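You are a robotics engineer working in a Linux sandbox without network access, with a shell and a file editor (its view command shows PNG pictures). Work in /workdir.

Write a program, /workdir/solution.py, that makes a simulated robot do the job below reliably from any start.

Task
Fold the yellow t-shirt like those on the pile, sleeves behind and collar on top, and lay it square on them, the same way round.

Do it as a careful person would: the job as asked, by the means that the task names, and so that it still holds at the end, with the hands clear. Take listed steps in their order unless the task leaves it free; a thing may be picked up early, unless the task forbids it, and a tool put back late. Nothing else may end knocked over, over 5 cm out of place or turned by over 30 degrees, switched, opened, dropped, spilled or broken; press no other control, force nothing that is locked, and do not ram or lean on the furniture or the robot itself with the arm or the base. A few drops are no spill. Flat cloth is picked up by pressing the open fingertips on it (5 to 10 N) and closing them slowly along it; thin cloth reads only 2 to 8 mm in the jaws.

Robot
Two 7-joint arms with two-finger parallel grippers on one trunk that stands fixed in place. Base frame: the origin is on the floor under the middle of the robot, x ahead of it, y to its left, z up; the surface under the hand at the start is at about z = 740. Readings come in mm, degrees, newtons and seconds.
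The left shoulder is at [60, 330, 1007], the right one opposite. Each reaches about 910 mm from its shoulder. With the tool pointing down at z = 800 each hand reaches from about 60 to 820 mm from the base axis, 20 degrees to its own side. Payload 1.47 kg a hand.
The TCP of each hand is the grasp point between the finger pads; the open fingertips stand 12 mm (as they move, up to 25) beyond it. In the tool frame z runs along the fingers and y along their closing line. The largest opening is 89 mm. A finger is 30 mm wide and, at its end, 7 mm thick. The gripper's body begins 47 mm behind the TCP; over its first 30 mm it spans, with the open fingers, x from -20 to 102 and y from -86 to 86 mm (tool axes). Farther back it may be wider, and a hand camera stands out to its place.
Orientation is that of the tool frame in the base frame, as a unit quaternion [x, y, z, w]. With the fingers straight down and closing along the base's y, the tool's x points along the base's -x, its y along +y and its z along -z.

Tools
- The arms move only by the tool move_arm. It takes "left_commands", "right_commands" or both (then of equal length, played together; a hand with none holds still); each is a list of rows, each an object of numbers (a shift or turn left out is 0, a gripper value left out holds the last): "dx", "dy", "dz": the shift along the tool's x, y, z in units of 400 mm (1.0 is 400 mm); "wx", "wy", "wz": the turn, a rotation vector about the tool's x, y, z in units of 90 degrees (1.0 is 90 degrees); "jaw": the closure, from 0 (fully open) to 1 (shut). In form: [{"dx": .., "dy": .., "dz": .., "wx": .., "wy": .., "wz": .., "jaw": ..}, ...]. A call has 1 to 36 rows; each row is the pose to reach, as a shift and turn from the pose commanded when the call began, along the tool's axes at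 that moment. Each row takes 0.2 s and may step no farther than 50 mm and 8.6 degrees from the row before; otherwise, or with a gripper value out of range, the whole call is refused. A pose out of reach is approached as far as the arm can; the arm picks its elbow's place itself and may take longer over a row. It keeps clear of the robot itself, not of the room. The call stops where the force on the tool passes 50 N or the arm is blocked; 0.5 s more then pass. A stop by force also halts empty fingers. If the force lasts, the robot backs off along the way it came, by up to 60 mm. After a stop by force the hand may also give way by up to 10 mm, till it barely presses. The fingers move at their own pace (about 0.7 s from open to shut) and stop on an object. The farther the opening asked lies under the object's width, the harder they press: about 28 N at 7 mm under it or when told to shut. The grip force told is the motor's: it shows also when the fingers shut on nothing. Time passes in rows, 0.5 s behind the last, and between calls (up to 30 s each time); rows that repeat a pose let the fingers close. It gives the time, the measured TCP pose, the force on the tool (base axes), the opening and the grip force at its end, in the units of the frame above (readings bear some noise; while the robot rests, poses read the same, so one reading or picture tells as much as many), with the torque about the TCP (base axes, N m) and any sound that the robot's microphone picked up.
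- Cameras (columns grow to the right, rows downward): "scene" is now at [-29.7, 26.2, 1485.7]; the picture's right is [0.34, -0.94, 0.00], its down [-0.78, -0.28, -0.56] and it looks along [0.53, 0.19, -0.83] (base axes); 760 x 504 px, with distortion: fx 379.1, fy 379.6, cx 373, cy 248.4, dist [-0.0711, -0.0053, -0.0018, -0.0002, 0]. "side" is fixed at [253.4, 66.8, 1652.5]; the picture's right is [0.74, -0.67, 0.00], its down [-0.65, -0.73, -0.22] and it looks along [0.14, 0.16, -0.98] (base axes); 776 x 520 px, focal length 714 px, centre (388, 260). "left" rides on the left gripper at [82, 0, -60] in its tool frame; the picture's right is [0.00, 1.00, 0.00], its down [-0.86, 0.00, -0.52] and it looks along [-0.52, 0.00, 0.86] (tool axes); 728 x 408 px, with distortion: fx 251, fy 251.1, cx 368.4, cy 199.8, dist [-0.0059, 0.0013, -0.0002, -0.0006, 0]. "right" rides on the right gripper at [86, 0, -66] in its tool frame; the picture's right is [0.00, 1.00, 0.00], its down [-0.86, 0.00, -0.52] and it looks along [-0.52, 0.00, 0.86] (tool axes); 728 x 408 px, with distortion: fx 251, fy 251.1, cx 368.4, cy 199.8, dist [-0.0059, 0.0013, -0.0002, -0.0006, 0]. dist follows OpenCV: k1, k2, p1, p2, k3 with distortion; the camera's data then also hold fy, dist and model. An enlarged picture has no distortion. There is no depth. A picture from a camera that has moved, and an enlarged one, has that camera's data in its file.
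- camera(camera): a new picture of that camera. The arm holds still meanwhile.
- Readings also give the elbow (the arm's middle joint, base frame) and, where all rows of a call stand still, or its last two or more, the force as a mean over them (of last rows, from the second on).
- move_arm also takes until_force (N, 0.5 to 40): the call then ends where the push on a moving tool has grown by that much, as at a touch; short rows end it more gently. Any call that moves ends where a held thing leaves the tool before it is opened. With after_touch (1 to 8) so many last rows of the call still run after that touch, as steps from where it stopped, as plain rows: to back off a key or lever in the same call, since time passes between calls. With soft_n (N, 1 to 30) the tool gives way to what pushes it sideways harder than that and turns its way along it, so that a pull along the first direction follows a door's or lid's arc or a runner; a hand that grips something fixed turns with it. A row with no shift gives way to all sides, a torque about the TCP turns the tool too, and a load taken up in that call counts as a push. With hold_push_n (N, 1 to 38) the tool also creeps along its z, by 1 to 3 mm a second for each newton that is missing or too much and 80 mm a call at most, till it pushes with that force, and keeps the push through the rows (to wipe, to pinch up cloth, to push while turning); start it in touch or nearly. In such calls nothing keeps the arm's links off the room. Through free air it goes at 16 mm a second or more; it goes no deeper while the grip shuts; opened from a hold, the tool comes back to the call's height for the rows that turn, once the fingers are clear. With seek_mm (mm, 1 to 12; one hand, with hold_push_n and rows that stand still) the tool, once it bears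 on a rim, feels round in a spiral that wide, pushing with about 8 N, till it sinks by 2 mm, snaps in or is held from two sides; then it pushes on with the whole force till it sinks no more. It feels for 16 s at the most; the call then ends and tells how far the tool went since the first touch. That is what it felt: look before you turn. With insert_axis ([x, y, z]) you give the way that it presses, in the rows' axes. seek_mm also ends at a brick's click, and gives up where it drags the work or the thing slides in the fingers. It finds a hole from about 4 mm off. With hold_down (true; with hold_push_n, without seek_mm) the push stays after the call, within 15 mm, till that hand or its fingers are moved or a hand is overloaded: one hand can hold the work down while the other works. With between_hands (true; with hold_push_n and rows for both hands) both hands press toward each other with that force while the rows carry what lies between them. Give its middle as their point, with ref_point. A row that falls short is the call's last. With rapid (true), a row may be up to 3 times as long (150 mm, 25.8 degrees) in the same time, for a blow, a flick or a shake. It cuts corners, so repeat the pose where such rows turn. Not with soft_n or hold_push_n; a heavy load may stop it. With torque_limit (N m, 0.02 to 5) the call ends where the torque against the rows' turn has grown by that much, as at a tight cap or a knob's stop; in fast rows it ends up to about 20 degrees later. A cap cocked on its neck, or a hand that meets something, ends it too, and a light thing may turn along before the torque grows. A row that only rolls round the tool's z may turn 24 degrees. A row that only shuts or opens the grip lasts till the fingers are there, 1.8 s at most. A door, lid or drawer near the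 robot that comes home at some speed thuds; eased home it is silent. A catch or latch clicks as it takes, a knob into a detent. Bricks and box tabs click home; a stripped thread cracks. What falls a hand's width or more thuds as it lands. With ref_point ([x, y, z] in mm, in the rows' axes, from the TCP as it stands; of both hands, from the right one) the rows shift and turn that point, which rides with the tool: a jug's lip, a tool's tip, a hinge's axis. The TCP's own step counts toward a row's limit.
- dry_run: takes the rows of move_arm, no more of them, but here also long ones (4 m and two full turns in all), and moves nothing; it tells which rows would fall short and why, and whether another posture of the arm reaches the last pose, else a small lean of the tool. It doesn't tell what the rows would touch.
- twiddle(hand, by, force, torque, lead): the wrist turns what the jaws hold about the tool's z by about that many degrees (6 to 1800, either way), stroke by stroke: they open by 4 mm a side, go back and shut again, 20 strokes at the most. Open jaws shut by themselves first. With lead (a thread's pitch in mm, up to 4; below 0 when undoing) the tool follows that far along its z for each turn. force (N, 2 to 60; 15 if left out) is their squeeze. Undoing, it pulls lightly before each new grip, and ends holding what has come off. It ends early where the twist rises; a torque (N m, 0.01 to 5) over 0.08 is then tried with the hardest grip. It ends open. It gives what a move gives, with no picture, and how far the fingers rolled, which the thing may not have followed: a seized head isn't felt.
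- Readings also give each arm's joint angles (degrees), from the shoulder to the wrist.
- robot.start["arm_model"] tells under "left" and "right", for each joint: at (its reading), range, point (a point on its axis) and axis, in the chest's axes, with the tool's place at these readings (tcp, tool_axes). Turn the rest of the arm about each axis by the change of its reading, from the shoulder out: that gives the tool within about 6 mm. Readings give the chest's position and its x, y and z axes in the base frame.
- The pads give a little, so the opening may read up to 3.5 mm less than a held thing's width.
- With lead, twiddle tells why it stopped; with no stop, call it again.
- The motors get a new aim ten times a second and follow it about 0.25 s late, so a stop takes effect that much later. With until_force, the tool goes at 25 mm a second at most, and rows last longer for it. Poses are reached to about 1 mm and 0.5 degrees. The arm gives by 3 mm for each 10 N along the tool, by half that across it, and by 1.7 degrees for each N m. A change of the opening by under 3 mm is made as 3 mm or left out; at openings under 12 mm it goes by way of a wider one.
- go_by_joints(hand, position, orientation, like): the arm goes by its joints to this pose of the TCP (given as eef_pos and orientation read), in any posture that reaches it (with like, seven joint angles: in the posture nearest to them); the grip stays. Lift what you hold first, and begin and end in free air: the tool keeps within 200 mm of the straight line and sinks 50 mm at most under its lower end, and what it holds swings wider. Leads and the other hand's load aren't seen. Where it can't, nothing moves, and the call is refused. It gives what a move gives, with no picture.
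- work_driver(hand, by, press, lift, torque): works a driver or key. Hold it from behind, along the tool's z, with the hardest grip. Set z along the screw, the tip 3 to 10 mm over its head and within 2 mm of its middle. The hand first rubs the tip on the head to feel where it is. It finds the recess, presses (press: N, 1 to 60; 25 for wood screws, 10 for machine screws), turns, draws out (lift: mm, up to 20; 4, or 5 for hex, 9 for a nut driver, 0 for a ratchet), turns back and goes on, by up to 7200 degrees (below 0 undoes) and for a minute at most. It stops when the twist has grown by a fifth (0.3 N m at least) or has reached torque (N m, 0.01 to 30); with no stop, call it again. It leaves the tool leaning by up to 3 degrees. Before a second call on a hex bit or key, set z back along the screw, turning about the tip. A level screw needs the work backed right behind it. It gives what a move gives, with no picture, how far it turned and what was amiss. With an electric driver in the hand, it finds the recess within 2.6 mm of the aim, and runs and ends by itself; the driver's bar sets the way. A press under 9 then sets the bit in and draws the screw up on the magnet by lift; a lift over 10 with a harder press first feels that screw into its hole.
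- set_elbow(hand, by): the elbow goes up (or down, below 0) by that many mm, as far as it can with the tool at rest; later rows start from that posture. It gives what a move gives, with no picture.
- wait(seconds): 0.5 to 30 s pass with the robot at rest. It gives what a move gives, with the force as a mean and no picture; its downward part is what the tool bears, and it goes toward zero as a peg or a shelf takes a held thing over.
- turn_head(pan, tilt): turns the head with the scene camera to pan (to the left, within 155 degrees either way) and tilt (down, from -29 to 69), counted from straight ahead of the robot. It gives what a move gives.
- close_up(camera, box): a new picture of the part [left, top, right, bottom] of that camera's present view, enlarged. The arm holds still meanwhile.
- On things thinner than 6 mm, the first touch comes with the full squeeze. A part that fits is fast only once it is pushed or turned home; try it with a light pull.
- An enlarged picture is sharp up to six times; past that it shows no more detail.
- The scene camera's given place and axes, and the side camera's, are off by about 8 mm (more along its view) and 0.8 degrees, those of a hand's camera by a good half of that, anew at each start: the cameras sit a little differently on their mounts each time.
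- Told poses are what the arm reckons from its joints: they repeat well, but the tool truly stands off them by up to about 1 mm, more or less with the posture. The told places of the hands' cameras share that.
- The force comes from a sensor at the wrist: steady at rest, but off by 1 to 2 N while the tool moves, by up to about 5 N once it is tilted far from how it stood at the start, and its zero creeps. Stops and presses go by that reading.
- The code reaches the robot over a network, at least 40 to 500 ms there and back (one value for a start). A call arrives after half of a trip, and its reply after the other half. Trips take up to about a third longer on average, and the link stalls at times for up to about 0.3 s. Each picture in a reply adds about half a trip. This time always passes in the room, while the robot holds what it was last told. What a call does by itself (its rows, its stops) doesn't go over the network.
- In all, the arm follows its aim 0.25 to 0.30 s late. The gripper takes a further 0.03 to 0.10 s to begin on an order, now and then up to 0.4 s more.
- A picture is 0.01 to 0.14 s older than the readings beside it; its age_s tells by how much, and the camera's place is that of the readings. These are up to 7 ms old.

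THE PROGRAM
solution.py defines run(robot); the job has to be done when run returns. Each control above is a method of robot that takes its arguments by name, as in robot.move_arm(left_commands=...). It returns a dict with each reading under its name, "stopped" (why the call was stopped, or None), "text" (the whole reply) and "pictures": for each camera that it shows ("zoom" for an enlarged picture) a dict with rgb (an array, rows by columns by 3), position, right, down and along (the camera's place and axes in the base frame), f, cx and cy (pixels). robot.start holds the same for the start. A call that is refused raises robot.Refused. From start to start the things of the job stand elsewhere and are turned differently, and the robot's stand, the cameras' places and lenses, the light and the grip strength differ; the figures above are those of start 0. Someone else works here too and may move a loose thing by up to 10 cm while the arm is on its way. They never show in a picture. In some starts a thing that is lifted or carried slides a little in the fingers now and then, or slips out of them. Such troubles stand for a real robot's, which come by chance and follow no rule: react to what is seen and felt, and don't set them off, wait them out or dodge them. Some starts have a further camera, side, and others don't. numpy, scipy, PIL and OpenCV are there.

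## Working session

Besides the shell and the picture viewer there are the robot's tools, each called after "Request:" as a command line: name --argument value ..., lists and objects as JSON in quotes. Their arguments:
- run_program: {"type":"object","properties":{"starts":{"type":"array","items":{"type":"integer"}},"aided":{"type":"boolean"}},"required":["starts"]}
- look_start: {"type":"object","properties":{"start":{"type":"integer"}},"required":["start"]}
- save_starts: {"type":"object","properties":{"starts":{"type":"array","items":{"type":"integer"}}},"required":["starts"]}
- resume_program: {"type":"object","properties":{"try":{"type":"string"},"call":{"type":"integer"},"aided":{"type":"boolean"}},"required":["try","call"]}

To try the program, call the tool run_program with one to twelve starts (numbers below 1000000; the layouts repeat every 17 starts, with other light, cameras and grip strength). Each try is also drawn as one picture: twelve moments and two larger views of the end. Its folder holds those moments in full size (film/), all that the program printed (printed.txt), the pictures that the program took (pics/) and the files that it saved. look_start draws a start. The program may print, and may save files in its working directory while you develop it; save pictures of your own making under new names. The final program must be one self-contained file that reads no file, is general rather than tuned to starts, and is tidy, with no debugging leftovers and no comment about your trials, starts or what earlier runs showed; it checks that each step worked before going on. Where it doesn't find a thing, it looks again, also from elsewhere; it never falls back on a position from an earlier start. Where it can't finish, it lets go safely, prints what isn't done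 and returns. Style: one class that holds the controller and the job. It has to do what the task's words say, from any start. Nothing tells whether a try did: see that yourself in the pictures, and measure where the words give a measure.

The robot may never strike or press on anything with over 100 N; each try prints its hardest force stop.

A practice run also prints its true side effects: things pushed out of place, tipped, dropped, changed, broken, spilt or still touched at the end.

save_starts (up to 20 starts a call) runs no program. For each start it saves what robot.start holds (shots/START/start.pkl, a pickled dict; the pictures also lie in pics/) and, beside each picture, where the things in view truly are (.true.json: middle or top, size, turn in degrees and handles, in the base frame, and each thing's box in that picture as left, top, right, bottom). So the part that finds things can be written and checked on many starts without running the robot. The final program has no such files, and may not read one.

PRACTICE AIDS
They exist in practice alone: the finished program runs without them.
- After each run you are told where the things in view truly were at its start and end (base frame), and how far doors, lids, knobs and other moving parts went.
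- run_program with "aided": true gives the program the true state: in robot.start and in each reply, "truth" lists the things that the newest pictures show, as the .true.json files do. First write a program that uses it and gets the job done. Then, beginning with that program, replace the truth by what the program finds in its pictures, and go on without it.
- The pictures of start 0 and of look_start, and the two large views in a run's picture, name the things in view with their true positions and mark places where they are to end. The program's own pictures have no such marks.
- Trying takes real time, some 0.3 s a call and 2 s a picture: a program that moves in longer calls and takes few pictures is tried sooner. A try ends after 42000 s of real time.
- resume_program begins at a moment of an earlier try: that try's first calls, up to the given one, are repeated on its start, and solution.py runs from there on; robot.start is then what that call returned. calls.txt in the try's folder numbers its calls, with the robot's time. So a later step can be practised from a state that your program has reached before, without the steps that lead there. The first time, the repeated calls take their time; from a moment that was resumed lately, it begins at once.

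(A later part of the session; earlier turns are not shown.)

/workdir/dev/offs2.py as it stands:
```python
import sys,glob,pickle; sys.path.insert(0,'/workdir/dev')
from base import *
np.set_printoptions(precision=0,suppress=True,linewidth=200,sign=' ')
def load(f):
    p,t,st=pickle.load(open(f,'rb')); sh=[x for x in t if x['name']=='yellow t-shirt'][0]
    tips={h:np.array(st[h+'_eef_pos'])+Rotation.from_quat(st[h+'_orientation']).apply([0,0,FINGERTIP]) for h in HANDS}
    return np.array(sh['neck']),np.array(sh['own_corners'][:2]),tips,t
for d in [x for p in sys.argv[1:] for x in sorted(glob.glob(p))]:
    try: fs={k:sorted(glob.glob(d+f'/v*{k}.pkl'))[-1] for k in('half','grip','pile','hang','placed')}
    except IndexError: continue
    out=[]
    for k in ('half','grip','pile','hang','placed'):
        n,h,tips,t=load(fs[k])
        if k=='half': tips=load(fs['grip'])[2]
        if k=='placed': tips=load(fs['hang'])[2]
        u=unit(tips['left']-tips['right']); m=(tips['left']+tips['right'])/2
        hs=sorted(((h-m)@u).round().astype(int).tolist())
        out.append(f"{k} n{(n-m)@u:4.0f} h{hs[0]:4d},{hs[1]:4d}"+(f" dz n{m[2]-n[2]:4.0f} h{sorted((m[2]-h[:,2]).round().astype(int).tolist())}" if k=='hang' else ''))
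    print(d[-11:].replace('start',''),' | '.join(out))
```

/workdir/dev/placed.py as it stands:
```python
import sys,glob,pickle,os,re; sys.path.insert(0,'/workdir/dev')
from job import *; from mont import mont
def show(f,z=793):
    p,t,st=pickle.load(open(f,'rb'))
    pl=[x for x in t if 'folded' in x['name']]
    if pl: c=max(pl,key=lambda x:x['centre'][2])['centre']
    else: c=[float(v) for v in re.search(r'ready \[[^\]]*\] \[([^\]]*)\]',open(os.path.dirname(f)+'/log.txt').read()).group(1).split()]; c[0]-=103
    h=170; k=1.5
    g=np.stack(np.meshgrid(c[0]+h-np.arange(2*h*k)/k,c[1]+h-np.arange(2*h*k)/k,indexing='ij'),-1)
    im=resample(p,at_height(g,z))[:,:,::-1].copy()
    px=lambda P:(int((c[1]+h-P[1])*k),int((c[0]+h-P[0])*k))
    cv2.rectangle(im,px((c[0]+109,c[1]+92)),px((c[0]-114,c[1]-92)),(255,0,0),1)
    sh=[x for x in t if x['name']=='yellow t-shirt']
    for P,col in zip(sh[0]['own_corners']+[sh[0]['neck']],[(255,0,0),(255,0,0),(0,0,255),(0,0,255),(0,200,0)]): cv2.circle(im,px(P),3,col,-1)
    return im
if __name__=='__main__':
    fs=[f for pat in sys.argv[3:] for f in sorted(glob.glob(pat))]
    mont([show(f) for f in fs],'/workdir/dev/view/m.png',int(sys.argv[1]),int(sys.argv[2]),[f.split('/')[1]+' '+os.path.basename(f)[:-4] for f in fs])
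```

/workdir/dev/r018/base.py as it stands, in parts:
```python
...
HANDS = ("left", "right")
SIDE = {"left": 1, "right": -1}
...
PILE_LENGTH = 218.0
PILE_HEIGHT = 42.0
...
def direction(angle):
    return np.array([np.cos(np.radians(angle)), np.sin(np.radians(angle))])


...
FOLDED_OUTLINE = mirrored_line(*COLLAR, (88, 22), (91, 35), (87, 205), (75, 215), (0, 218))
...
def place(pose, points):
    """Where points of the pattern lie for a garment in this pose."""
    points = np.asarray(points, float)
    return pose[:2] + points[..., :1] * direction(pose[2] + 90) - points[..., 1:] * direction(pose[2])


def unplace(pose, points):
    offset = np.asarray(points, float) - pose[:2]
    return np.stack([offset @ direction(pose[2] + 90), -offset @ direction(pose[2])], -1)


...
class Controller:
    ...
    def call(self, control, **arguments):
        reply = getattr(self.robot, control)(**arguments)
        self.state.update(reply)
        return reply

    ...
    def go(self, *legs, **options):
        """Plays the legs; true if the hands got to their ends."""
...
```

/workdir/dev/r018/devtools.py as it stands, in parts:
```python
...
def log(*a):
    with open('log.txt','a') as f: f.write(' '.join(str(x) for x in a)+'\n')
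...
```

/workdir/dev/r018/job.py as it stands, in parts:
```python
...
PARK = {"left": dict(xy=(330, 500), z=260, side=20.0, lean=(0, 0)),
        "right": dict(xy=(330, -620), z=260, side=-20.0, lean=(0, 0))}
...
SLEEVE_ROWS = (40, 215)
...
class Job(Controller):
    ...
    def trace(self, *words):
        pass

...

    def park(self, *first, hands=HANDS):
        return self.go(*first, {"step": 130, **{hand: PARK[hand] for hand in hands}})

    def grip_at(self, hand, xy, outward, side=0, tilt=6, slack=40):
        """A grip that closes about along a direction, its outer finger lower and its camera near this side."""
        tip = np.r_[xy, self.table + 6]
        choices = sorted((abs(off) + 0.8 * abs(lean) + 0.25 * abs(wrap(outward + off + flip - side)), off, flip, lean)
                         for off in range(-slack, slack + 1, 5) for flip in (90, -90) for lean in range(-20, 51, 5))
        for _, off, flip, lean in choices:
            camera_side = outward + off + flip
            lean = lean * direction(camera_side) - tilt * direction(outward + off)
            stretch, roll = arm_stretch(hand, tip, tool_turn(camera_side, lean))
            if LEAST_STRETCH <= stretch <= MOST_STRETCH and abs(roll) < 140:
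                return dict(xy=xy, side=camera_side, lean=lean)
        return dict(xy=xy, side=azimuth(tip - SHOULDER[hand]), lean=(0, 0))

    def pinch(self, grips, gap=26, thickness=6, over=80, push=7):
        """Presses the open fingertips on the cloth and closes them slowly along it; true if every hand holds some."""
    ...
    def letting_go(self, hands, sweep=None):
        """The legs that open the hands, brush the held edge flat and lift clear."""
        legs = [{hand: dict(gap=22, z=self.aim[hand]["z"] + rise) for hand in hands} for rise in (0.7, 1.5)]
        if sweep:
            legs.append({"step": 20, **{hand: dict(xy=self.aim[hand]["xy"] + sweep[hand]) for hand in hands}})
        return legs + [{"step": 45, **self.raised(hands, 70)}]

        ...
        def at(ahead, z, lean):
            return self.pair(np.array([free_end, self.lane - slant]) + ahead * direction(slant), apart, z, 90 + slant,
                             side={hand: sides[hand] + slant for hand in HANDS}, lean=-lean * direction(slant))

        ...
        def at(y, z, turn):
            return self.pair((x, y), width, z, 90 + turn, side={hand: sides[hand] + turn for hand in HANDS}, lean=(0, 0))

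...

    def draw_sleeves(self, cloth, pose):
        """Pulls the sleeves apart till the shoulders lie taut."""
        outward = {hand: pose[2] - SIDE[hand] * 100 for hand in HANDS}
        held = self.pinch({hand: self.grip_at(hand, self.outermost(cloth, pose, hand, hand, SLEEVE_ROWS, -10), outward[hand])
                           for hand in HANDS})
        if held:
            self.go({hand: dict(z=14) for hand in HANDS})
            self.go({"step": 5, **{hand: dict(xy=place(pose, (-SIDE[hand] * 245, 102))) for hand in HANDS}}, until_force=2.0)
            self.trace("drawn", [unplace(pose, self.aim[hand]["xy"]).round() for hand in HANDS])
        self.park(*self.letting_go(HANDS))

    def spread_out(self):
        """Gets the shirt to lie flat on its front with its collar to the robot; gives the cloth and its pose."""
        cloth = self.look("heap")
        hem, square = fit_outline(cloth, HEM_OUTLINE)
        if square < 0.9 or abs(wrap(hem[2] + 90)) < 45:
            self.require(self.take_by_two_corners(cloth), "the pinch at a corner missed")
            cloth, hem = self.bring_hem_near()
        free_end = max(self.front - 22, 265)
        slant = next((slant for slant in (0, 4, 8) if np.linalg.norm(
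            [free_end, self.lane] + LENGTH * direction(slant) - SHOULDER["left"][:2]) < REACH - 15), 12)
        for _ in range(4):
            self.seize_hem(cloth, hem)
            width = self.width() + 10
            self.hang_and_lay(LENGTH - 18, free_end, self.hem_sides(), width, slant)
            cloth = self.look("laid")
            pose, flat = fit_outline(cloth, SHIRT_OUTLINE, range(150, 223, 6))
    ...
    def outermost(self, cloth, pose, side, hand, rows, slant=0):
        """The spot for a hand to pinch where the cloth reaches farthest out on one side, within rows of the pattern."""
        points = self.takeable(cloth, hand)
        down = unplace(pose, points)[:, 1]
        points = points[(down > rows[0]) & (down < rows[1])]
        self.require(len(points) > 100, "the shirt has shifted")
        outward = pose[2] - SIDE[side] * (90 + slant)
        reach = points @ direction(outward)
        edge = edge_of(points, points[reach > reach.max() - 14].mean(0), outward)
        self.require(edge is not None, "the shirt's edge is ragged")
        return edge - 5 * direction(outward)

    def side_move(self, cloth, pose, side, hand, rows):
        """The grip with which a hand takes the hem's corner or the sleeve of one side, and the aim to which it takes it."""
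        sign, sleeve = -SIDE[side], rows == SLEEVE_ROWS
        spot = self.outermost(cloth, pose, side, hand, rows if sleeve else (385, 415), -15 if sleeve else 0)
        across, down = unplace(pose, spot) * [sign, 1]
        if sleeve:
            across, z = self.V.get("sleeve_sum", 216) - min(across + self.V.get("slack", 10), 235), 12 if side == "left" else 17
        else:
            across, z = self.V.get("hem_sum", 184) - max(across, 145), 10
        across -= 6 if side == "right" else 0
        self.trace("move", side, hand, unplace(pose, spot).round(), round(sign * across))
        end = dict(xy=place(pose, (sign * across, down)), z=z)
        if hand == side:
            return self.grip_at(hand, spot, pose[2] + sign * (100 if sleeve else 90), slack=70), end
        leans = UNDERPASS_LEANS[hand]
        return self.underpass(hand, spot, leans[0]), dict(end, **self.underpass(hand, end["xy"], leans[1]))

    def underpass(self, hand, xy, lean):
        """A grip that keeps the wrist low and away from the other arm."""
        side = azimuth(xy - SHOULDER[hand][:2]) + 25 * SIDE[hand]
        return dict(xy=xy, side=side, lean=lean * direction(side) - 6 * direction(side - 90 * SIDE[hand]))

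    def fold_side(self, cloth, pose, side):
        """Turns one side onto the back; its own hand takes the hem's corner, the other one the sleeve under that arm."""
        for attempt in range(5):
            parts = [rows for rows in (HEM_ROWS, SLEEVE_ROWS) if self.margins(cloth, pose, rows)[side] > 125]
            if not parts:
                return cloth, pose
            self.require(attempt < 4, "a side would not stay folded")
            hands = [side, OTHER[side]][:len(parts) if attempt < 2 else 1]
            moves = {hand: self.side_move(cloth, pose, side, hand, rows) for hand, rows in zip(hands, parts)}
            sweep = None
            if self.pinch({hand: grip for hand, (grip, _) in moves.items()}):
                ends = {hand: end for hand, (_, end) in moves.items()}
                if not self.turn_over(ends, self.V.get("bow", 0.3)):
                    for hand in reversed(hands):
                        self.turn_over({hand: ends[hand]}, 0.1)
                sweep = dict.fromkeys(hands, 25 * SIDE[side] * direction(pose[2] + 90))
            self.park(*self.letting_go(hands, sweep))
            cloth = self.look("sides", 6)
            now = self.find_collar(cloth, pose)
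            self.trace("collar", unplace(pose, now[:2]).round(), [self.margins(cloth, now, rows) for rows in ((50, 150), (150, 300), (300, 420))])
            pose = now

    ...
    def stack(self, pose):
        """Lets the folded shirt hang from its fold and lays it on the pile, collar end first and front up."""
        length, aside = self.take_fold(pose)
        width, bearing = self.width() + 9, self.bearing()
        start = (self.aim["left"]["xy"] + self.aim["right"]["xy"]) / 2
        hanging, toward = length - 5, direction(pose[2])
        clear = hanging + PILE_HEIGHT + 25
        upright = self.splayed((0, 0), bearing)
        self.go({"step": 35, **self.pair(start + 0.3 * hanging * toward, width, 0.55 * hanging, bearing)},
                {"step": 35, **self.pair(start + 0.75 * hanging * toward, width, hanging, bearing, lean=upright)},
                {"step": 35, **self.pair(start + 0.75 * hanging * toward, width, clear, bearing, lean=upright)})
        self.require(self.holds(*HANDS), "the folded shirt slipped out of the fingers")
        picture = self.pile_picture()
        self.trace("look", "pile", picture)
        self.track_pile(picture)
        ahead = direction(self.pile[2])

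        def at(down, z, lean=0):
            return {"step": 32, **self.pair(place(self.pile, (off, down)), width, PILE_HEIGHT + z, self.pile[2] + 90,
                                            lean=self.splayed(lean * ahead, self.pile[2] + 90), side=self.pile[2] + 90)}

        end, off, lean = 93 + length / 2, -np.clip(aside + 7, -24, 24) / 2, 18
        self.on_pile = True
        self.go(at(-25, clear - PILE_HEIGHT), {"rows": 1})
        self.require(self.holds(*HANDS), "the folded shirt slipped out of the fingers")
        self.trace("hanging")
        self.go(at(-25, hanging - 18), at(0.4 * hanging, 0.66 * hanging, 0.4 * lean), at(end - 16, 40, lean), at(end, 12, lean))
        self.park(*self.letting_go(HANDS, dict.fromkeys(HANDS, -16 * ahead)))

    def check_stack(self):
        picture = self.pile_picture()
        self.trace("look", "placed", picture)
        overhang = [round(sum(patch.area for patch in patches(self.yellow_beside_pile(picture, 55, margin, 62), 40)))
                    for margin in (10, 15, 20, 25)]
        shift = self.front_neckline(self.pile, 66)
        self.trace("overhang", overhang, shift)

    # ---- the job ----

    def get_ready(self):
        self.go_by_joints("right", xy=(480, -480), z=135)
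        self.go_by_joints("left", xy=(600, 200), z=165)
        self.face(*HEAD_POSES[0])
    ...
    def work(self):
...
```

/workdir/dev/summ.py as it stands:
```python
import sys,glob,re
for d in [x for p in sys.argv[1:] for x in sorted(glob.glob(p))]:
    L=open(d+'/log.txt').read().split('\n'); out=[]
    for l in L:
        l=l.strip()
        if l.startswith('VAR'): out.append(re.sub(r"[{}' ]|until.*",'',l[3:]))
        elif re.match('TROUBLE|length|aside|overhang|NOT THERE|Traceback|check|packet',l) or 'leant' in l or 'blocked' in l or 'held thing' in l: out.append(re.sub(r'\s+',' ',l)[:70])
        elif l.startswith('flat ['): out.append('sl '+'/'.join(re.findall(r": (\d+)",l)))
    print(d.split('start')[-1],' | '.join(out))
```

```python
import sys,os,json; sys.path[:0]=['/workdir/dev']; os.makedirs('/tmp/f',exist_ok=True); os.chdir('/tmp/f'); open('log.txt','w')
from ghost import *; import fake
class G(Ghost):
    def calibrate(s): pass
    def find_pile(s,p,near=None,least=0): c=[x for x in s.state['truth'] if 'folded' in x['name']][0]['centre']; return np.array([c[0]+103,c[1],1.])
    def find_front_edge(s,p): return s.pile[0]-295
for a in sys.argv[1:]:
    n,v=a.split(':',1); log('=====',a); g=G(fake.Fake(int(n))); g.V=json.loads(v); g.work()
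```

```bash
cd /workdir/dev; python3 - <<'EOF'
s=open('job.py').read()
def rep(a,b,n=1):
    global s
    assert s.count(a)==n,(a,s.count(a)); s=s.replace(a,b)
def between(a,b,new):
    global s
    i=s.index(a); j=s.index(b,i); s=s[:i]+new+s[j:]
between('    def park(self','    def grip_at','''    def park(self, *first, hands=HANDS):
        """Plays these legs and takes the hands out of the camera's view; one by one, if the arms are in each other's way."""
        if self.go(*first, {"step": 130, **{hand: PARK[hand] for hand in hands}}):
            return
        for hand in [*hands, *hands]:
            if np.linalg.norm(self.aim[hand]["xy"] - PARK[hand]["xy"]) > 30:
                self.go({hand: dict(z=max(self.aim[hand]["z"], 70))}, {"step": 80, hand: PARK[hand]})

''')
between('    def draw_sleeves','    def spread_out','''    def draw_sleeves(self, cloth, pose):
        """Pulls the sleeves gently apart till the shoulders lie taut."""
        spots = {hand: self.outermost(cloth, pose, hand, hand, SLEEVE_ROWS, -10) for hand in HANDS}
        if self.pinch({hand: self.grip_at(hand, spot, pose[2] - SIDE[hand] * 100) for hand, spot in spots.items()}):
            ends = {hand: place(pose, (-SIDE[hand] * 229, max(104, unplace(pose, spot)[1] - 30))) for hand, spot in spots.items()}
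            crowding = max(0, ends["left"][1] + 35 - place(self.pile, FOLDED_OUTLINE)[:, 1].min())
            self.go({hand: dict(z=11) for hand in HANDS})
            self.go({"step": 4, **{hand: dict(xy=end - [0, crowding]) for hand, end in ends.items()}}, until_force=1.0)
            self.trace("drawn", [unplace(pose, self.aim[hand]["xy"]).round() for hand in HANDS])
        self.park(*self.letting_go(HANDS))

''')
rep('free_end = max(self.front - 22, 265)','free_end = max(self.front - 22, 295)')
rep('''        return edge - 5 * direction(outward)
''','''        return edge - 7 * direction(outward)
''')
rep('''self.V.get("sleeve_sum", 216) - min(across + self.V.get("slack", 10), 235), 12 if side == "left" else 17''',
    '''self.V.get("sleeve_sum", 222) + sign - min(across + 10, 233), 12 if side == "left" else 17''')
rep('''self.V.get("hem_sum", 184) - max(across, 145), 10
        across -= 6 if side == "right" else 0
''','''self.V.get("hem_sum", 174) - 2 * sign - max(across, 143), 10
''')
rep('''        return dict(xy=xy, side=side, lean=lean * direction(side) - 6''','''        corner = np.array([13, -8]) @ direction(lean) if lean else 0
        return dict(xy=xy + corner * direction(side), side=side, lean=lean * direction(side) - 6''')
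rep('''            if self.pinch({hand: grip for hand, (grip, _) in moves.items()}):''','''            if self.pinch({hand: grip for hand, (grip, _) in moves.items()}, over=55):''')
rep('''-np.clip(aside + 7, -24, 24) / 2''','''-8 - 0.4 * np.clip(aside, -25, 25)''')
rep('''        self.go(at(-25, clear - PILE_HEIGHT), {"rows": 1})
''','''        self.go(at(-25, clear - PILE_HEIGHT), {"rows": self.V.get("settle", 1)})
''')
rep('''        self.trace("overhang", overhang, shift)
''','''        self.trace("overhang", overhang, shift)
        left = self.pile[2] + 90
        self.go({"step": 130, "left": dict(xy=place(self.pile, (50, PILE_LENGTH / 2)), z=200, side=left, lean=12 * direction(left))},
                {"rows": 1})
        self.trace("look", "over", self.call("camera", camera="left")["pictures"]["left"])
        self.park(hands=["left"])
''')
open('job.py','w').write(s)
EOF
cd ..; python3 dev/t_ghost.py '0:{}' '1:{}' '7:{}' '10:{}' '4:{}' '2:{}' '8:{}' '14:{}'; grep -E "=====|SHORT|REFUSED|TROUBLE|NOT|drawn|flat|move (l|r)" /tmp/f/log.txt | cut -c1-200 | head -40; grep -c . /tmp/f/log.txt;  grep -E "SHORT|REFUSED|TROUBLE|NOT" /tmp/f/log.txt | head; tail -8 /tmp/f/log.txt
```

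```text
===== 0:{}
   look flat
   flat [278.   0. 180.] 1.0 {'left': 176, 'right': 176}
   drawn [array([-229.,  113.]), array([229., 111.])]
   look flat
   flat [278.   0. 180.] 1.0 {'left': 228, 'right': 228}
   move left left [-148.  400.] -28
   move left right [-231.  107.] 12
   move right right [148. 400.] 24
   move right left [231. 107.] -10
===== 1:{}
   look flat
   flat [ 341. -168.  192.] 1.0 {'left': 175, 'right': 176}
   drawn [array([-229.,  111.]), array([229., 111.])]
   look flat
   flat [ 341. -168.  192.] 1.0 {'left': 227, 'right': 227}
   move left left [-149.  400.] -27
   move left right [-230.  106.] 12
   move right right [151. 400.] 21
   move right left [229. 106.] -10
===== 7:{}
   look flat
   flat [ 278. -165.  188.] 1.0 {'left': 176, 'right': 174}
   drawn [array([-229.,  112.]), array([229., 112.])]
   look flat
   flat [ 278. -165.  188.] 1.0 {'left': 229, 'right': 227}
   move left left [-149.  400.] -27
   move left right [-232.  107.] 12
   move right right [149. 400.] 23
   move right left [230. 106.] -10
===== 10:{}
   look flat
   flat [ 391. -118.  192.] 1.0 {'left': 175, 'right': 176}
   drawn [array([-229.,  111.]), array([229., 111.])]
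   look flat
   flat [ 391. -118.  192.] 1.0 {'left': 227, 'right': 227}
   move left left [-149.  400.] -27
   move left right [-230.  106.] 12
   move right right [151. 400.] 21
   move right left [231. 106.] -10
1728
#66 move_arm rows 12 wall 0/5 t=138.0
      l [330. 500. 260.] F [0.0, 0.0, 0.0] gap 21.999999999999993 0.1 q [-32, -31, 0, 136, 0, 75, -12]
      r [ 330. -620.  260.] F [0.0, 0.0, 0.0] gap 21.999999999999993 0.0 q [-47, -16, 0, 124, 0, 72, -27]
   overhang [25824, 25824, 25824, 25824] None
#68 move_arm rows 5 wall 0/5 t=139.8
      l [385.1 313.1 202.7] F [0.0, 0.0, 0.0] gap 21.999999999999993 0.1 q [12, -26, 0, 142, -13, 67, 108]
#70 move_arm rows 4 wall 0/5 t=141.4
      l [330. 500. 260.] F [0.0, 0.0, 0.0] gap 21.999999999999993 0.1 q [-32, -31, 0, 136, 0, 75, -12]
```

```bash
cd /workdir; mkdir -p dev/r019; cp dev/{base,job,devtools}.py dev/r019; cat > solution.py <<'EOF'
import sys; sys.path.insert(0,'/workdir/dev/r019')
import traceback, os
from devtools import *
class X(Traced,Job): hand_pics=False
A=dict(sleeve_sum=222,hem_sum=178,settle=1); B=dict(sleeve_sum=230,hem_sum=178,settle=10); C=dict(sleeve_sum=226,hem_sum=170,settle=10)
VAR={68:A,69:B,70:C,71:A,72:B,74:C,75:B,78:A,79:C,81:A,82:C,84:B}
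def run(robot):
    g=X(robot); n=int(os.getcwd().split('start')[-1]); g.V=dict(VAR[n],until=130); log('VAR',g.V)
    try: g.work()
    except Exception: log(traceback.format_exc())
EOF
```

```text
(no output)
```

Request:
run_program --starts '[68,69,70,71,72,74,75,78,79,81,82,84]' --aided true

```text
start 68: the program ran to its end; ended at 174 s after 91 calls; force stops 0; side effects: none; picture: runs/019_start68/film.png
truly, at the start (base frame, mm): yellow t-shirt middle [432.0, 152.0, 770.0], its own corners (two of the hem, then the upper outer ends) [[400.0, 146.0, 751.0], [424.0, 136.0, 741.0], [473.0, 57.0, 741.0], [430.0, 255.0, 742.0]], the middle of its top edge [481.0, 160.0, 742.0], 22% lying open; folded yellow t-shirt middle [392.0, 465.0, 771.0], turned -89.0 degrees; folded yellow t-shirt middle [402.0, 469.0, 750.0], turned -91.0 degrees
truly, at the end (base frame, mm): yellow t-shirt middle [382.0, 463.0, 796.0], its own corners (two of the hem, then the upper outer ends) [[485.0, 523.0, 793.0], [481.0, 414.0, 789.0], [421.0, 486.0, 791.0], [427.0, 433.0, 802.0]], the middle of its top edge [491.0, 483.0, 791.0], 27% lying open; folded yellow t-shirt middle [392.0, 465.0, 771.0], turned -89.0 degrees; folded yellow t-shirt middle [402.0, 469.0, 750.0], turned -91.0 degrees

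start 69: the program ran to its end; ended at 154 s after 79 calls; force stops 0; side effects: none; picture: runs/019_start69/film.png
truly, at the start (base frame, mm): yellow t-shirt middle [574.0, -35.0, 770.0], its own corners (two of the hem, then the upper outer ends) [[542.0, -43.0, 751.0], [566.0, -52.0, 741.0], [617.0, -130.0, 741.0], [569.0, 67.0, 742.0]], the middle of its top edge [623.0, -26.0, 742.0], 22% lying open; folded yellow t-shirt middle [542.0, 216.0, 771.0], turned -89.0 degrees; folded yellow t-shirt middle [552.0, 220.0, 750.0], turned -91.0 degrees
truly, at the end (base frame, mm): yellow t-shirt middle [527.0, 207.0, 795.0], its own corners (two of the hem, then the upper outer ends) [[633.0, 256.0, 795.0], [636.0, 126.0, 791.0], [570.0, 221.0, 791.0], [561.0, 198.0, 806.0]], the middle of its top edge [635.0, 204.0, 794.0], 27% lying open; folded yellow t-shirt middle [542.0, 216.0, 771.0], turned -89.0 degrees; folded yellow t-shirt middle [552.0, 220.0, 750.0], turned -91.0 degrees

start 70: the program ran to its end; ended at 224 s after 104 calls; force stops 0; side effects: none; picture: runs/019_start70/film.png
truly, at the start (base frame, mm): yellow t-shirt middle [517.0, -100.0, 770.0], its own corners (two of the hem, then the upper outer ends) [[485.0, -109.0, 751.0], [509.0, -117.0, 741.0], [564.0, -193.0, 741.0], [506.0, 2.0, 742.0]], the middle of its top edge [564.0, -89.0, 742.0], 22% lying open; folded yellow t-shirt middle [442.0, 215.0, 771.0], turned -89.0 degrees; folded yellow t-shirt middle [452.0, 220.0, 750.0], turned -91.0 degrees
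truly, at the end (base frame, mm): yellow t-shirt middle [431.0, 210.0, 796.0], its own corners (two of the hem, then the upper outer ends) [[529.0, 236.0, 809.0], [538.0, 149.0, 787.0], [459.0, 175.0, 802.0], [435.0, 246.0, 790.0]], the middle of its top edge [543.0, 231.0, 805.0], 28% lying open; folded yellow t-shirt middle [442.0, 215.0, 771.0], turned -89.0 degrees; folded yellow t-shirt middle [452.0, 220.0, 750.0], turned -91.0 degrees

start 71: the program ran to its end; ended at 123 s after 70 calls; force stops 0; side effects: none; picture: runs/019_start71/film.png
truly, at the start (base frame, mm): yellow t-shirt middle [523.0, -96.0, 770.0], its own corners (two of the hem, then the upper outer ends) [[493.0, -111.0, 751.0], [519.0, -114.0, 741.0], [587.0, -178.0, 741.0], [493.0, 2.0, 742.0]], the middle of its top edge [567.0, -76.0, 742.0], 22% lying open; folded yellow t-shirt middle [442.0, 215.0, 771.0], turned -89.0 degrees; folded yellow t-shirt middle [452.0, 220.0, 750.0], turned -91.0 degrees
truly, at the end (base frame, mm): yellow t-shirt middle [427.0, 213.0, 795.0], its own corners (two of the hem, then the upper outer ends) [[524.0, 281.0, 792.0], [536.0, 146.0, 788.0], [452.0, 245.0, 794.0], [464.0, 174.0, 797.0]], the middle of its top edge [543.0, 204.0, 791.0], 28% lying open; folded yellow t-shirt middle [442.0, 215.0, 771.0], turned -89.0 degrees; folded yellow t-shirt middle [452.0, 220.0, 750.0], turned -91.0 degrees

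start 72: the program ran to its end; ended at 128 s after 69 calls; force stops 0; side effects: none; picture: runs/019_start72/film.png
truly, at the start (base frame, mm): yellow t-shirt middle [602.0, -45.0, 770.0], its own corners (two of the hem, then the upper outer ends) [[569.0, -47.0, 751.0], [591.0, -60.0, 741.0], [628.0, -146.0, 741.0], [615.0, 57.0, 742.0]], the middle of its top edge [651.0, -45.0, 742.0], 22% lying open; folded yellow t-shirt middle [492.0, 266.0, 771.0], turned -89.0 degrees; folded yellow t-shirt middle [502.0, 270.0, 750.0], turned -91.0 degrees
truly, at the end (base frame, mm): yellow t-shirt middle [474.0, 256.0, 796.0], its own corners (two of the hem, then the upper outer ends) [[575.0, 308.0, 791.0], [579.0, 204.0, 796.0], [486.0, 272.0, 792.0], [497.0, 237.0, 805.0]], the middle of its top edge [587.0, 267.0, 796.0], 27% lying open; folded yellow t-shirt middle [492.0, 266.0, 771.0], turned -89.0 degrees; folded yellow t-shirt middle [502.0, 270.0, 750.0], turned -91.0 degrees

start 74: the program ran to its end; ended at 147 s after 76 calls; force stops 0; side effects: none; picture: runs/019_start74/film.png
truly, at the start (base frame, mm): yellow t-shirt middle [614.0, -16.0, 770.0], its own corners (two of the hem, then the upper outer ends) [[586.0, -34.0, 751.0], [612.0, -34.0, 741.0], [689.0, -87.0, 741.0], [570.0, 78.0, 742.0]], the middle of its top edge [655.0, 11.0, 742.0], 22% lying open; folded yellow t-shirt middle [492.0, 266.0, 771.0], turned -89.0 degrees; folded yellow t-shirt middle [502.0, 270.0, 750.0], turned -91.0 degrees
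truly, at the end (base frame, mm): yellow t-shirt middle [477.0, 265.0, 796.0], its own corners (two of the hem, then the upper outer ends) [[547.0, 306.0, 813.0], [569.0, 246.0, 803.0], [518.0, 301.0, 791.0], [525.0, 245.0, 796.0]], the middle of its top edge [582.0, 283.0, 794.0], 27% lying open; folded yellow t-shirt middle [492.0, 266.0, 771.0], turned -89.0 degrees; folded yellow t-shirt middle [502.0, 270.0, 750.0], turned -91.0 degrees

start 75: the program ran to its end; ended at 154 s after 79 calls; force stops 0; side effects: none; picture: runs/019_start75/film.png
truly, at the start (base frame, mm): yellow t-shirt middle [386.0, -69.0, 770.0], its own corners (two of the hem, then the upper outer ends) [[361.0, -91.0, 751.0], [387.0, -87.0, 741.0], [470.0, -129.0, 741.0], [329.0, 17.0, 742.0]], the middle of its top edge [423.0, -37.0, 742.0], 22% lying open; folded yellow t-shirt middle [392.0, 215.0, 771.0], turned -89.0 degrees; folded yellow t-shirt middle [402.0, 220.0, 750.0], turned -91.0 degrees
truly, at the end (base frame, mm): yellow t-shirt middle [381.0, 216.0, 795.0], its own corners (two of the hem, then the upper outer ends) [[463.0, 262.0, 795.0], [483.0, 176.0, 790.0], [404.0, 246.0, 793.0], [365.0, 222.0, 797.0]], the middle of its top edge [492.0, 215.0, 783.0], 28% lying open; folded yellow t-shirt middle [392.0, 215.0, 771.0], turned -89.0 degrees; folded yellow t-shirt middle [402.0, 220.0, 750.0], turned -91.0 degrees

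start 78: the program ran to its end; ended at 146 s after 69 calls; force stops 0; side effects: none; picture: runs/019_start78/film.png
truly, at the start (base frame, mm): yellow t-shirt middle [599.0, -4.0, 770.0], its own corners (two of the hem, then the upper outer ends) [[571.0, -22.0, 751.0], [597.0, -22.0, 741.0], [673.0, -76.0, 741.0], [556.0, 90.0, 742.0]], the middle of its top edge [640.0, 22.0, 742.0], 22% lying open; folded yellow t-shirt middle [592.0, 266.0, 771.0], turned -89.0 degrees; folded yellow t-shirt middle [602.0, 270.0, 750.0], turned -91.0 degrees
truly, at the end (base frame, mm): yellow t-shirt middle [567.0, 257.0, 794.0], its own corners (two of the hem, then the upper outer ends) [[686.0, 327.0, 793.0], [686.0, 221.0, 792.0], [595.0, 216.0, 800.0], [617.0, 237.0, 798.0]], the middle of its top edge [668.0, 247.0, 794.0], 28% lying open; folded yellow t-shirt middle [592.0, 266.0, 771.0], turned -89.0 degrees; folded yellow t-shirt middle [602.0, 270.0, 750.0], turned -91.0 degrees

start 79: the program ran to its end; ended at 165 s after 77 calls; force stops 0; side effects: none; picture: runs/019_start79/film.png
truly, at the start (base frame, mm): yellow t-shirt middle [589.0, -5.0, 770.0], its own corners (two of the hem, then the upper outer ends) [[556.0, -9.0, 751.0], [579.0, -20.0, 741.0], [623.0, -103.0, 741.0], [593.0, 98.0, 742.0]], the middle of its top edge [638.0, 0.0, 742.0], 22% lying open; folded yellow t-shirt middle [592.0, 266.0, 771.0], turned -89.0 degrees; folded yellow t-shirt middle [602.0, 270.0, 750.0], turned -91.0 degrees
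truly, at the end (base frame, mm): yellow t-shirt middle [575.0, 259.0, 796.0], its own corners (two of the hem, then the upper outer ends) [[685.0, 310.0, 785.0], [683.0, 216.0, 792.0], [587.0, 283.0, 795.0], [614.0, 231.0, 802.0]], the middle of its top edge [683.0, 251.0, 792.0], 27% lying open; folded yellow t-shirt middle [592.0, 266.0, 771.0], turned -89.0 degrees; folded yellow t-shirt middle [602.0, 270.0, 750.0], turned -91.0 degrees

start 81: the program ran to its end; ended at 177 s after 87 calls; force stops 0; side effects: none; picture: runs/019_start81/film.png
truly, at the start (base frame, mm): yellow t-shirt middle [519.0, -68.0, 770.0], its own corners (two of the hem, then the upper outer ends) [[486.0, -77.0, 751.0], [511.0, -85.0, 741.0], [564.0, -161.0, 741.0], [510.0, 34.0, 742.0]], the middle of its top edge [566.0, -58.0, 742.0], 22% lying open; folded yellow t-shirt middle [392.0, 215.0, 771.0], turned -89.0 degrees; folded yellow t-shirt middle [402.0, 220.0, 750.0], turned -91.0 degrees
truly, at the end (base frame, mm): yellow t-shirt middle [379.0, 212.0, 796.0], its own corners (two of the hem, then the upper outer ends) [[473.0, 258.0, 787.0], [476.0, 191.0, 786.0], [392.0, 262.0, 795.0], [440.0, 179.0, 798.0]], the middle of its top edge [494.0, 192.0, 783.0], 27% lying open; folded yellow t-shirt middle [392.0, 215.0, 771.0], turned -89.0 degrees; folded yellow t-shirt middle [402.0, 220.0, 750.0], turned -91.0 degrees

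start 82: the program ran to its end; ended at 164 s after 79 calls; force stops 0; side effects: none; picture: runs/019_start82/film.png
truly, at the start (base frame, mm): yellow t-shirt middle [392.0, -28.0, 770.0], its own corners (two of the hem, then the upper outer ends) [[360.0, -38.0, 751.0], [384.0, -45.0, 741.0], [441.0, -119.0, 741.0], [379.0, 74.0, 742.0]], the middle of its top edge [439.0, -16.0, 742.0], 22% lying open; folded yellow t-shirt middle [392.0, 265.0, 771.0], turned -89.0 degrees; folded yellow t-shirt middle [402.0, 270.0, 750.0], turned -91.0 degrees
truly, at the end (base frame, mm): yellow t-shirt middle [378.0, 259.0, 795.0], its own corners (two of the hem, then the upper outer ends) [[473.0, 334.0, 786.0], [485.0, 188.0, 798.0], [359.0, 223.0, 798.0], [430.0, 242.0, 787.0]], the middle of its top edge [493.0, 257.0, 783.0], 29% lying open; folded yellow t-shirt middle [392.0, 265.0, 771.0], turned -89.0 degrees; folded yellow t-shirt middle [402.0, 270.0, 750.0], turned -91.0 degrees

start 84: the program ran to its end; ended at 133 s after 67 calls; force stops 0; side effects: none; picture: runs/019_start84/film.png
truly, at the start (base frame, mm): yellow t-shirt middle [582.0, -29.0, 770.0], its own corners (two of the hem, then the upper outer ends) [[549.0, -31.0, 751.0], [572.0, -44.0, 741.0], [610.0, -129.0, 741.0], [592.0, 73.0, 742.0]], the middle of its top edge [631.0, -27.0, 742.0], 22% lying open; folded yellow t-shirt middle [592.0, 266.0, 771.0], turned -89.0 degrees; folded yellow t-shirt middle [602.0, 270.0, 750.0], turned -91.0 degrees
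truly, at the end (base frame, mm): yellow t-shirt middle [577.0, 259.0, 797.0], its own corners (two of the hem, then the upper outer ends) [[678.0, 312.0, 802.0], [650.0, 206.0, 789.0], [596.0, 304.0, 789.0], [632.0, 251.0, 805.0]], the middle of its top edge [683.0, 257.0, 785.0], 28% lying open; folded yellow t-shirt middle [592.0, 266.0, 771.0], turned -89.0 degrees; folded yellow t-shirt middle [602.0, 270.0, 750.0], turned -91.0 degrees
```

```bash
cd /workdir; python3 dev/summ.py 'runs/019_*'; python3 dev/placed.py 4 450 'runs/019_start*/v*placed.pkl'; cp dev/view/m.png dev/view/p.png; grep -H "drawn\|collar \[" runs/019_*/log.txt | sed -e "s/runs.019_start//; s/.log.txt: *//; s/'left': //g; s/'right': //g; s/array//g" | cut -c1-100; python3 dev/offs2.py 'runs/019_*'
```

```text
68 sleeve_sum:222,hem_sum:178,settle:1, | sl 227/180 | sl 234/206 | sl 203/209 | sl 222/214 | length 205 -1 [-90. 87.] 214 0.87 | aside 0 | overhang [0, 0, 0, 0] [16 -1]
69 sleeve_sum:230,hem_sum:178,settle:10, | sl 198/198 | sl 198/201 | length 200 9 [-86. 100.] 210 0.82 | aside 10 | overhang [0, 0, 0, 0] [-16 6]
70 sleeve_sum:226,hem_sum:170,settle:10, | TROUBLE the pinch at a corner missed | sl 226/157 | sl 238/160 | sl 181/196 | sl 187/207 | length 202 -2 [-102. 84.] 212 0.81 | aside 4 | overhang [0, 0, 0, 0] [16 -7]
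71 sleeve_sum:222,hem_sum:178,settle:1, | sl 231/231 | length 205 -2 [-96. 90.] 212 0.97 | aside -2 | overhang [0, 0, 0, 0] [-14 10]
72 sleeve_sum:230,hem_sum:178,settle:10, | sl 229/233 | length 205 -5 [-103. 91.] 213 0.81 | aside 5 | overhang [0, 0, 0, 0] [2 8]
74 sleeve_sum:226,hem_sum:170,settle:10, | sl 230/194 | sl 229/230 | NOT THERE | length 200 -8 [-105. 86.] 208 0.79 | aside 3 | overhang [0, 0, 0, 0] [26 12]
75 sleeve_sum:230,hem_sum:178,settle:10, | sl 181/234 | sl 195/242 | length 210 -4 [-94. 87.] 219 0.95 | aside -2 | overhang [0, 0, 0, 0] [ 8 -3]
78 sleeve_sum:222,hem_sum:178,settle:1, | sl 237/228 | length 226 -8 [-107. 81.] 234 0.89 | aside 2 | overhang [0, 0, 0, 0] [-26 24]
79 sleeve_sum:226,hem_sum:170,settle:10, | sl 208/236 | sl 215/243 | length 211 -2 [-97. 96.] 218 0.81 | aside -2 | overhang [0, 0, 0, 0] [-8 6]
81 sleeve_sum:222,hem_sum:178,settle:1, | TROUBLE the pinch at a corner missed | sl 233/214 | sl 234/233 | length 207 -19 [-107. 67.] 218 0.84 | aside 2 | overhang [0, 0, 0, 0] [-14 -1]
82 sleeve_sum:226,hem_sum:170,settle:10, | sl 206/175 | sl 215/186 | length 211 -1 [-92. 98.] 223 0.92 | aside 0 | overhang [0, 0, 0, 0] [-12 7]
84 sleeve_sum:230,hem_sum:178,settle:10, | sl 237/237 | length 215 -3 [-113. 98.] 224 0.55 | aside 17 | overhang [0, 0, 0, 0] [ 6 -7]
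68drawn [([-228.,  103.]), ([204., 121.])]
68drawn [([-216.,   99.]), ([219., 104.])]
68collar [-7. -6.] [{93, 214}, {86, 178}, {84, 157}]
68collar [13.  1.] [{99, 78}, {94, 75}, {91, 73}]
69drawn [([-198.,   91.]), ([200., 101.])]
69collar [-3. -2.] [{96, 199}, {86, 182}, {79, 150}]
69collar [7. 1.] [{93, 200}, {88, 183}, {84, 146}]
69collar [9. 2.] [{96, 86}, {91, 83}, {86, 78}]
70drawn [([-226.,  106.]), ([170., 138.])]
70drawn [([-184.,  106.]), ([199., 119.])]
70collar [-10.  -8.] [{90, 208}, {84, 209}, {79, 156}]
70collar [-5.  0.] [{87, 84}, {74, 88}, {67, 92}]
71collar [-5. -1.] [{97, 236}, {86, 210}, {83, 151}]
71collar [10.  3.] [{100, 88}, {94, 80}, {99, 70}]
72collar [-7.  1.] [{98, 240}, {87, 216}, {82, 153}]
72collar [10.  3.] [{103, 93}, {92, 86}, {89, 77}]
74drawn [([-230.,  104.]), ([229., 116.])]
74collar [-15.  -3.] [{98, 242}, {80, 208}, {65, 164}]
74collar [14.  4.] [{103, 89}, {88, 79}, {85, 68}]
75drawn [([-194.,  125.]), ([244., 109.])]
75collar [ -6. -10.] [{94, 243}, {90, 207}, {84, 155}]
75collar [9. 0.] [{96, 87}, {94, 81}, {95, 73}]
78collar [-10.  -0.] [{100, 236}, {87, 214}, {80, 157}]
78collar [6. 2.] [{102, 87}, {90, 83}, {92, 73}]
79drawn [([-229.,  104.]), ([229., 105.])]
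79collar [-11.  -5.] [{92, 241}, {84, 217}, {78, 155}]
79collar [7. 3.] [{93, 102}, {85, 93}, {82, 84}]
81drawn [([-229.,  104.]), ([229., 106.])]
81collar [-22.  -0.] [{91, 247}, {76, 215}, {60, 170}]
81collar [9. 1.] [{93, 83}, {82, 80}, {83, 68}]
82drawn [([-208.,  130.]), ([189., 155.])]
82collar [ 0. -8.] [{101, 173}, {91, 184}, {83, 148}]
82collar [20.  0.] [{106, 81}, {105, 67}, {107, 56}]
84collar [-16.   1.] [{105, 251}, {88, 210}, {78, 168}]
84collar [12.  1.] [{107, 90}, {92, 83}, {84, 82}]
019_68 half n  -2 h -17,  25 | grip n   3 h -14,  24 | pile n  16 h -35,  41 | hang n   5 h -36,  40 dz n 189 h[179, 203] | placed n  35 h -33,  75
019_69 half n   3 h -10,  24 | grip n   3 h -12,  18 | pile n  -3 h -72,  45 | hang n  -1 h -52,  47 dz n 189 h[195, 196] | placed n   4 h -74,  56
019_70 half n   4 h -20,   2 | grip n   7 h -18,   2 | pile n  18 h -48,  21 | hang n  17 h -44,  21 dz n 191 h[194, 208] | placed n  24 h -58,  29
019_71 half n  -4 h  -8,  25 | grip n  -2 h  -3,  23 | pile n  -9 h -46,  63 | hang n -10 h -47,  64 dz n 201 h[185, 202] | placed n  -8 h -66,  68
019_72 half n  -1 h -22,  18 | grip n   4 h -20,  14 | pile n  13 h -39,  47 | hang n  14 h -42,  48 dz n 194 h[193, 198] | placed n  16 h -47,  57
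019_74 half n   3 h  12,  18 | grip n   6 h  12,  17 | pile n  14 h  -6,  49 | hang n  12 h  -7,  53 dz n 191 h[179, 195] | placed n  30 h  -7,  54
019_75 half n  -6 h  -9,  31 | grip n  -4 h  -4,  32 | pile n   1 h -29,  44 | hang n   1 h -31,  43 dz n 203 h[171, 192] | placed n   6 h -33,  53
019_78 half n -11 h  -6,  21 | grip n  -8 h  -8,  19 | pile n -10 h -18,  55 | hang n -15 h -18,  61 dz n 173 h[194, 207] | placed n  -1 h -27,  79
019_79 half n  -4 h -15,   8 | grip n  -5 h -16,   7 | pile n  -7 h -33,  34 | hang n -16 h -32,  40 dz n 187 h[191, 204] | placed n   1 h -34,  60
019_81 half n  -4 h  29,  31 | grip n  -5 h  28,  31 | pile n -17 h -17,  32 | hang n -17 h -21,  45 dz n 204 h[184, 189] | placed n -15 h -16,  51
019_82 half n  -8 h  -1,  29 | grip n  -9 h  -5,  22 | pile n -14 h -57,  58 | hang n -13 h -55,  58 dz n 206 h[191, 198] | placed n  -0 h -69,  77
019_84 half n  12 h -30,  26 | grip n  12 h -34,  21 | pile n   8 h -42,  61 | hang n   2 h -27,  74 dz n 192 h[179, 215] | placed n  17 h -34,  71
```

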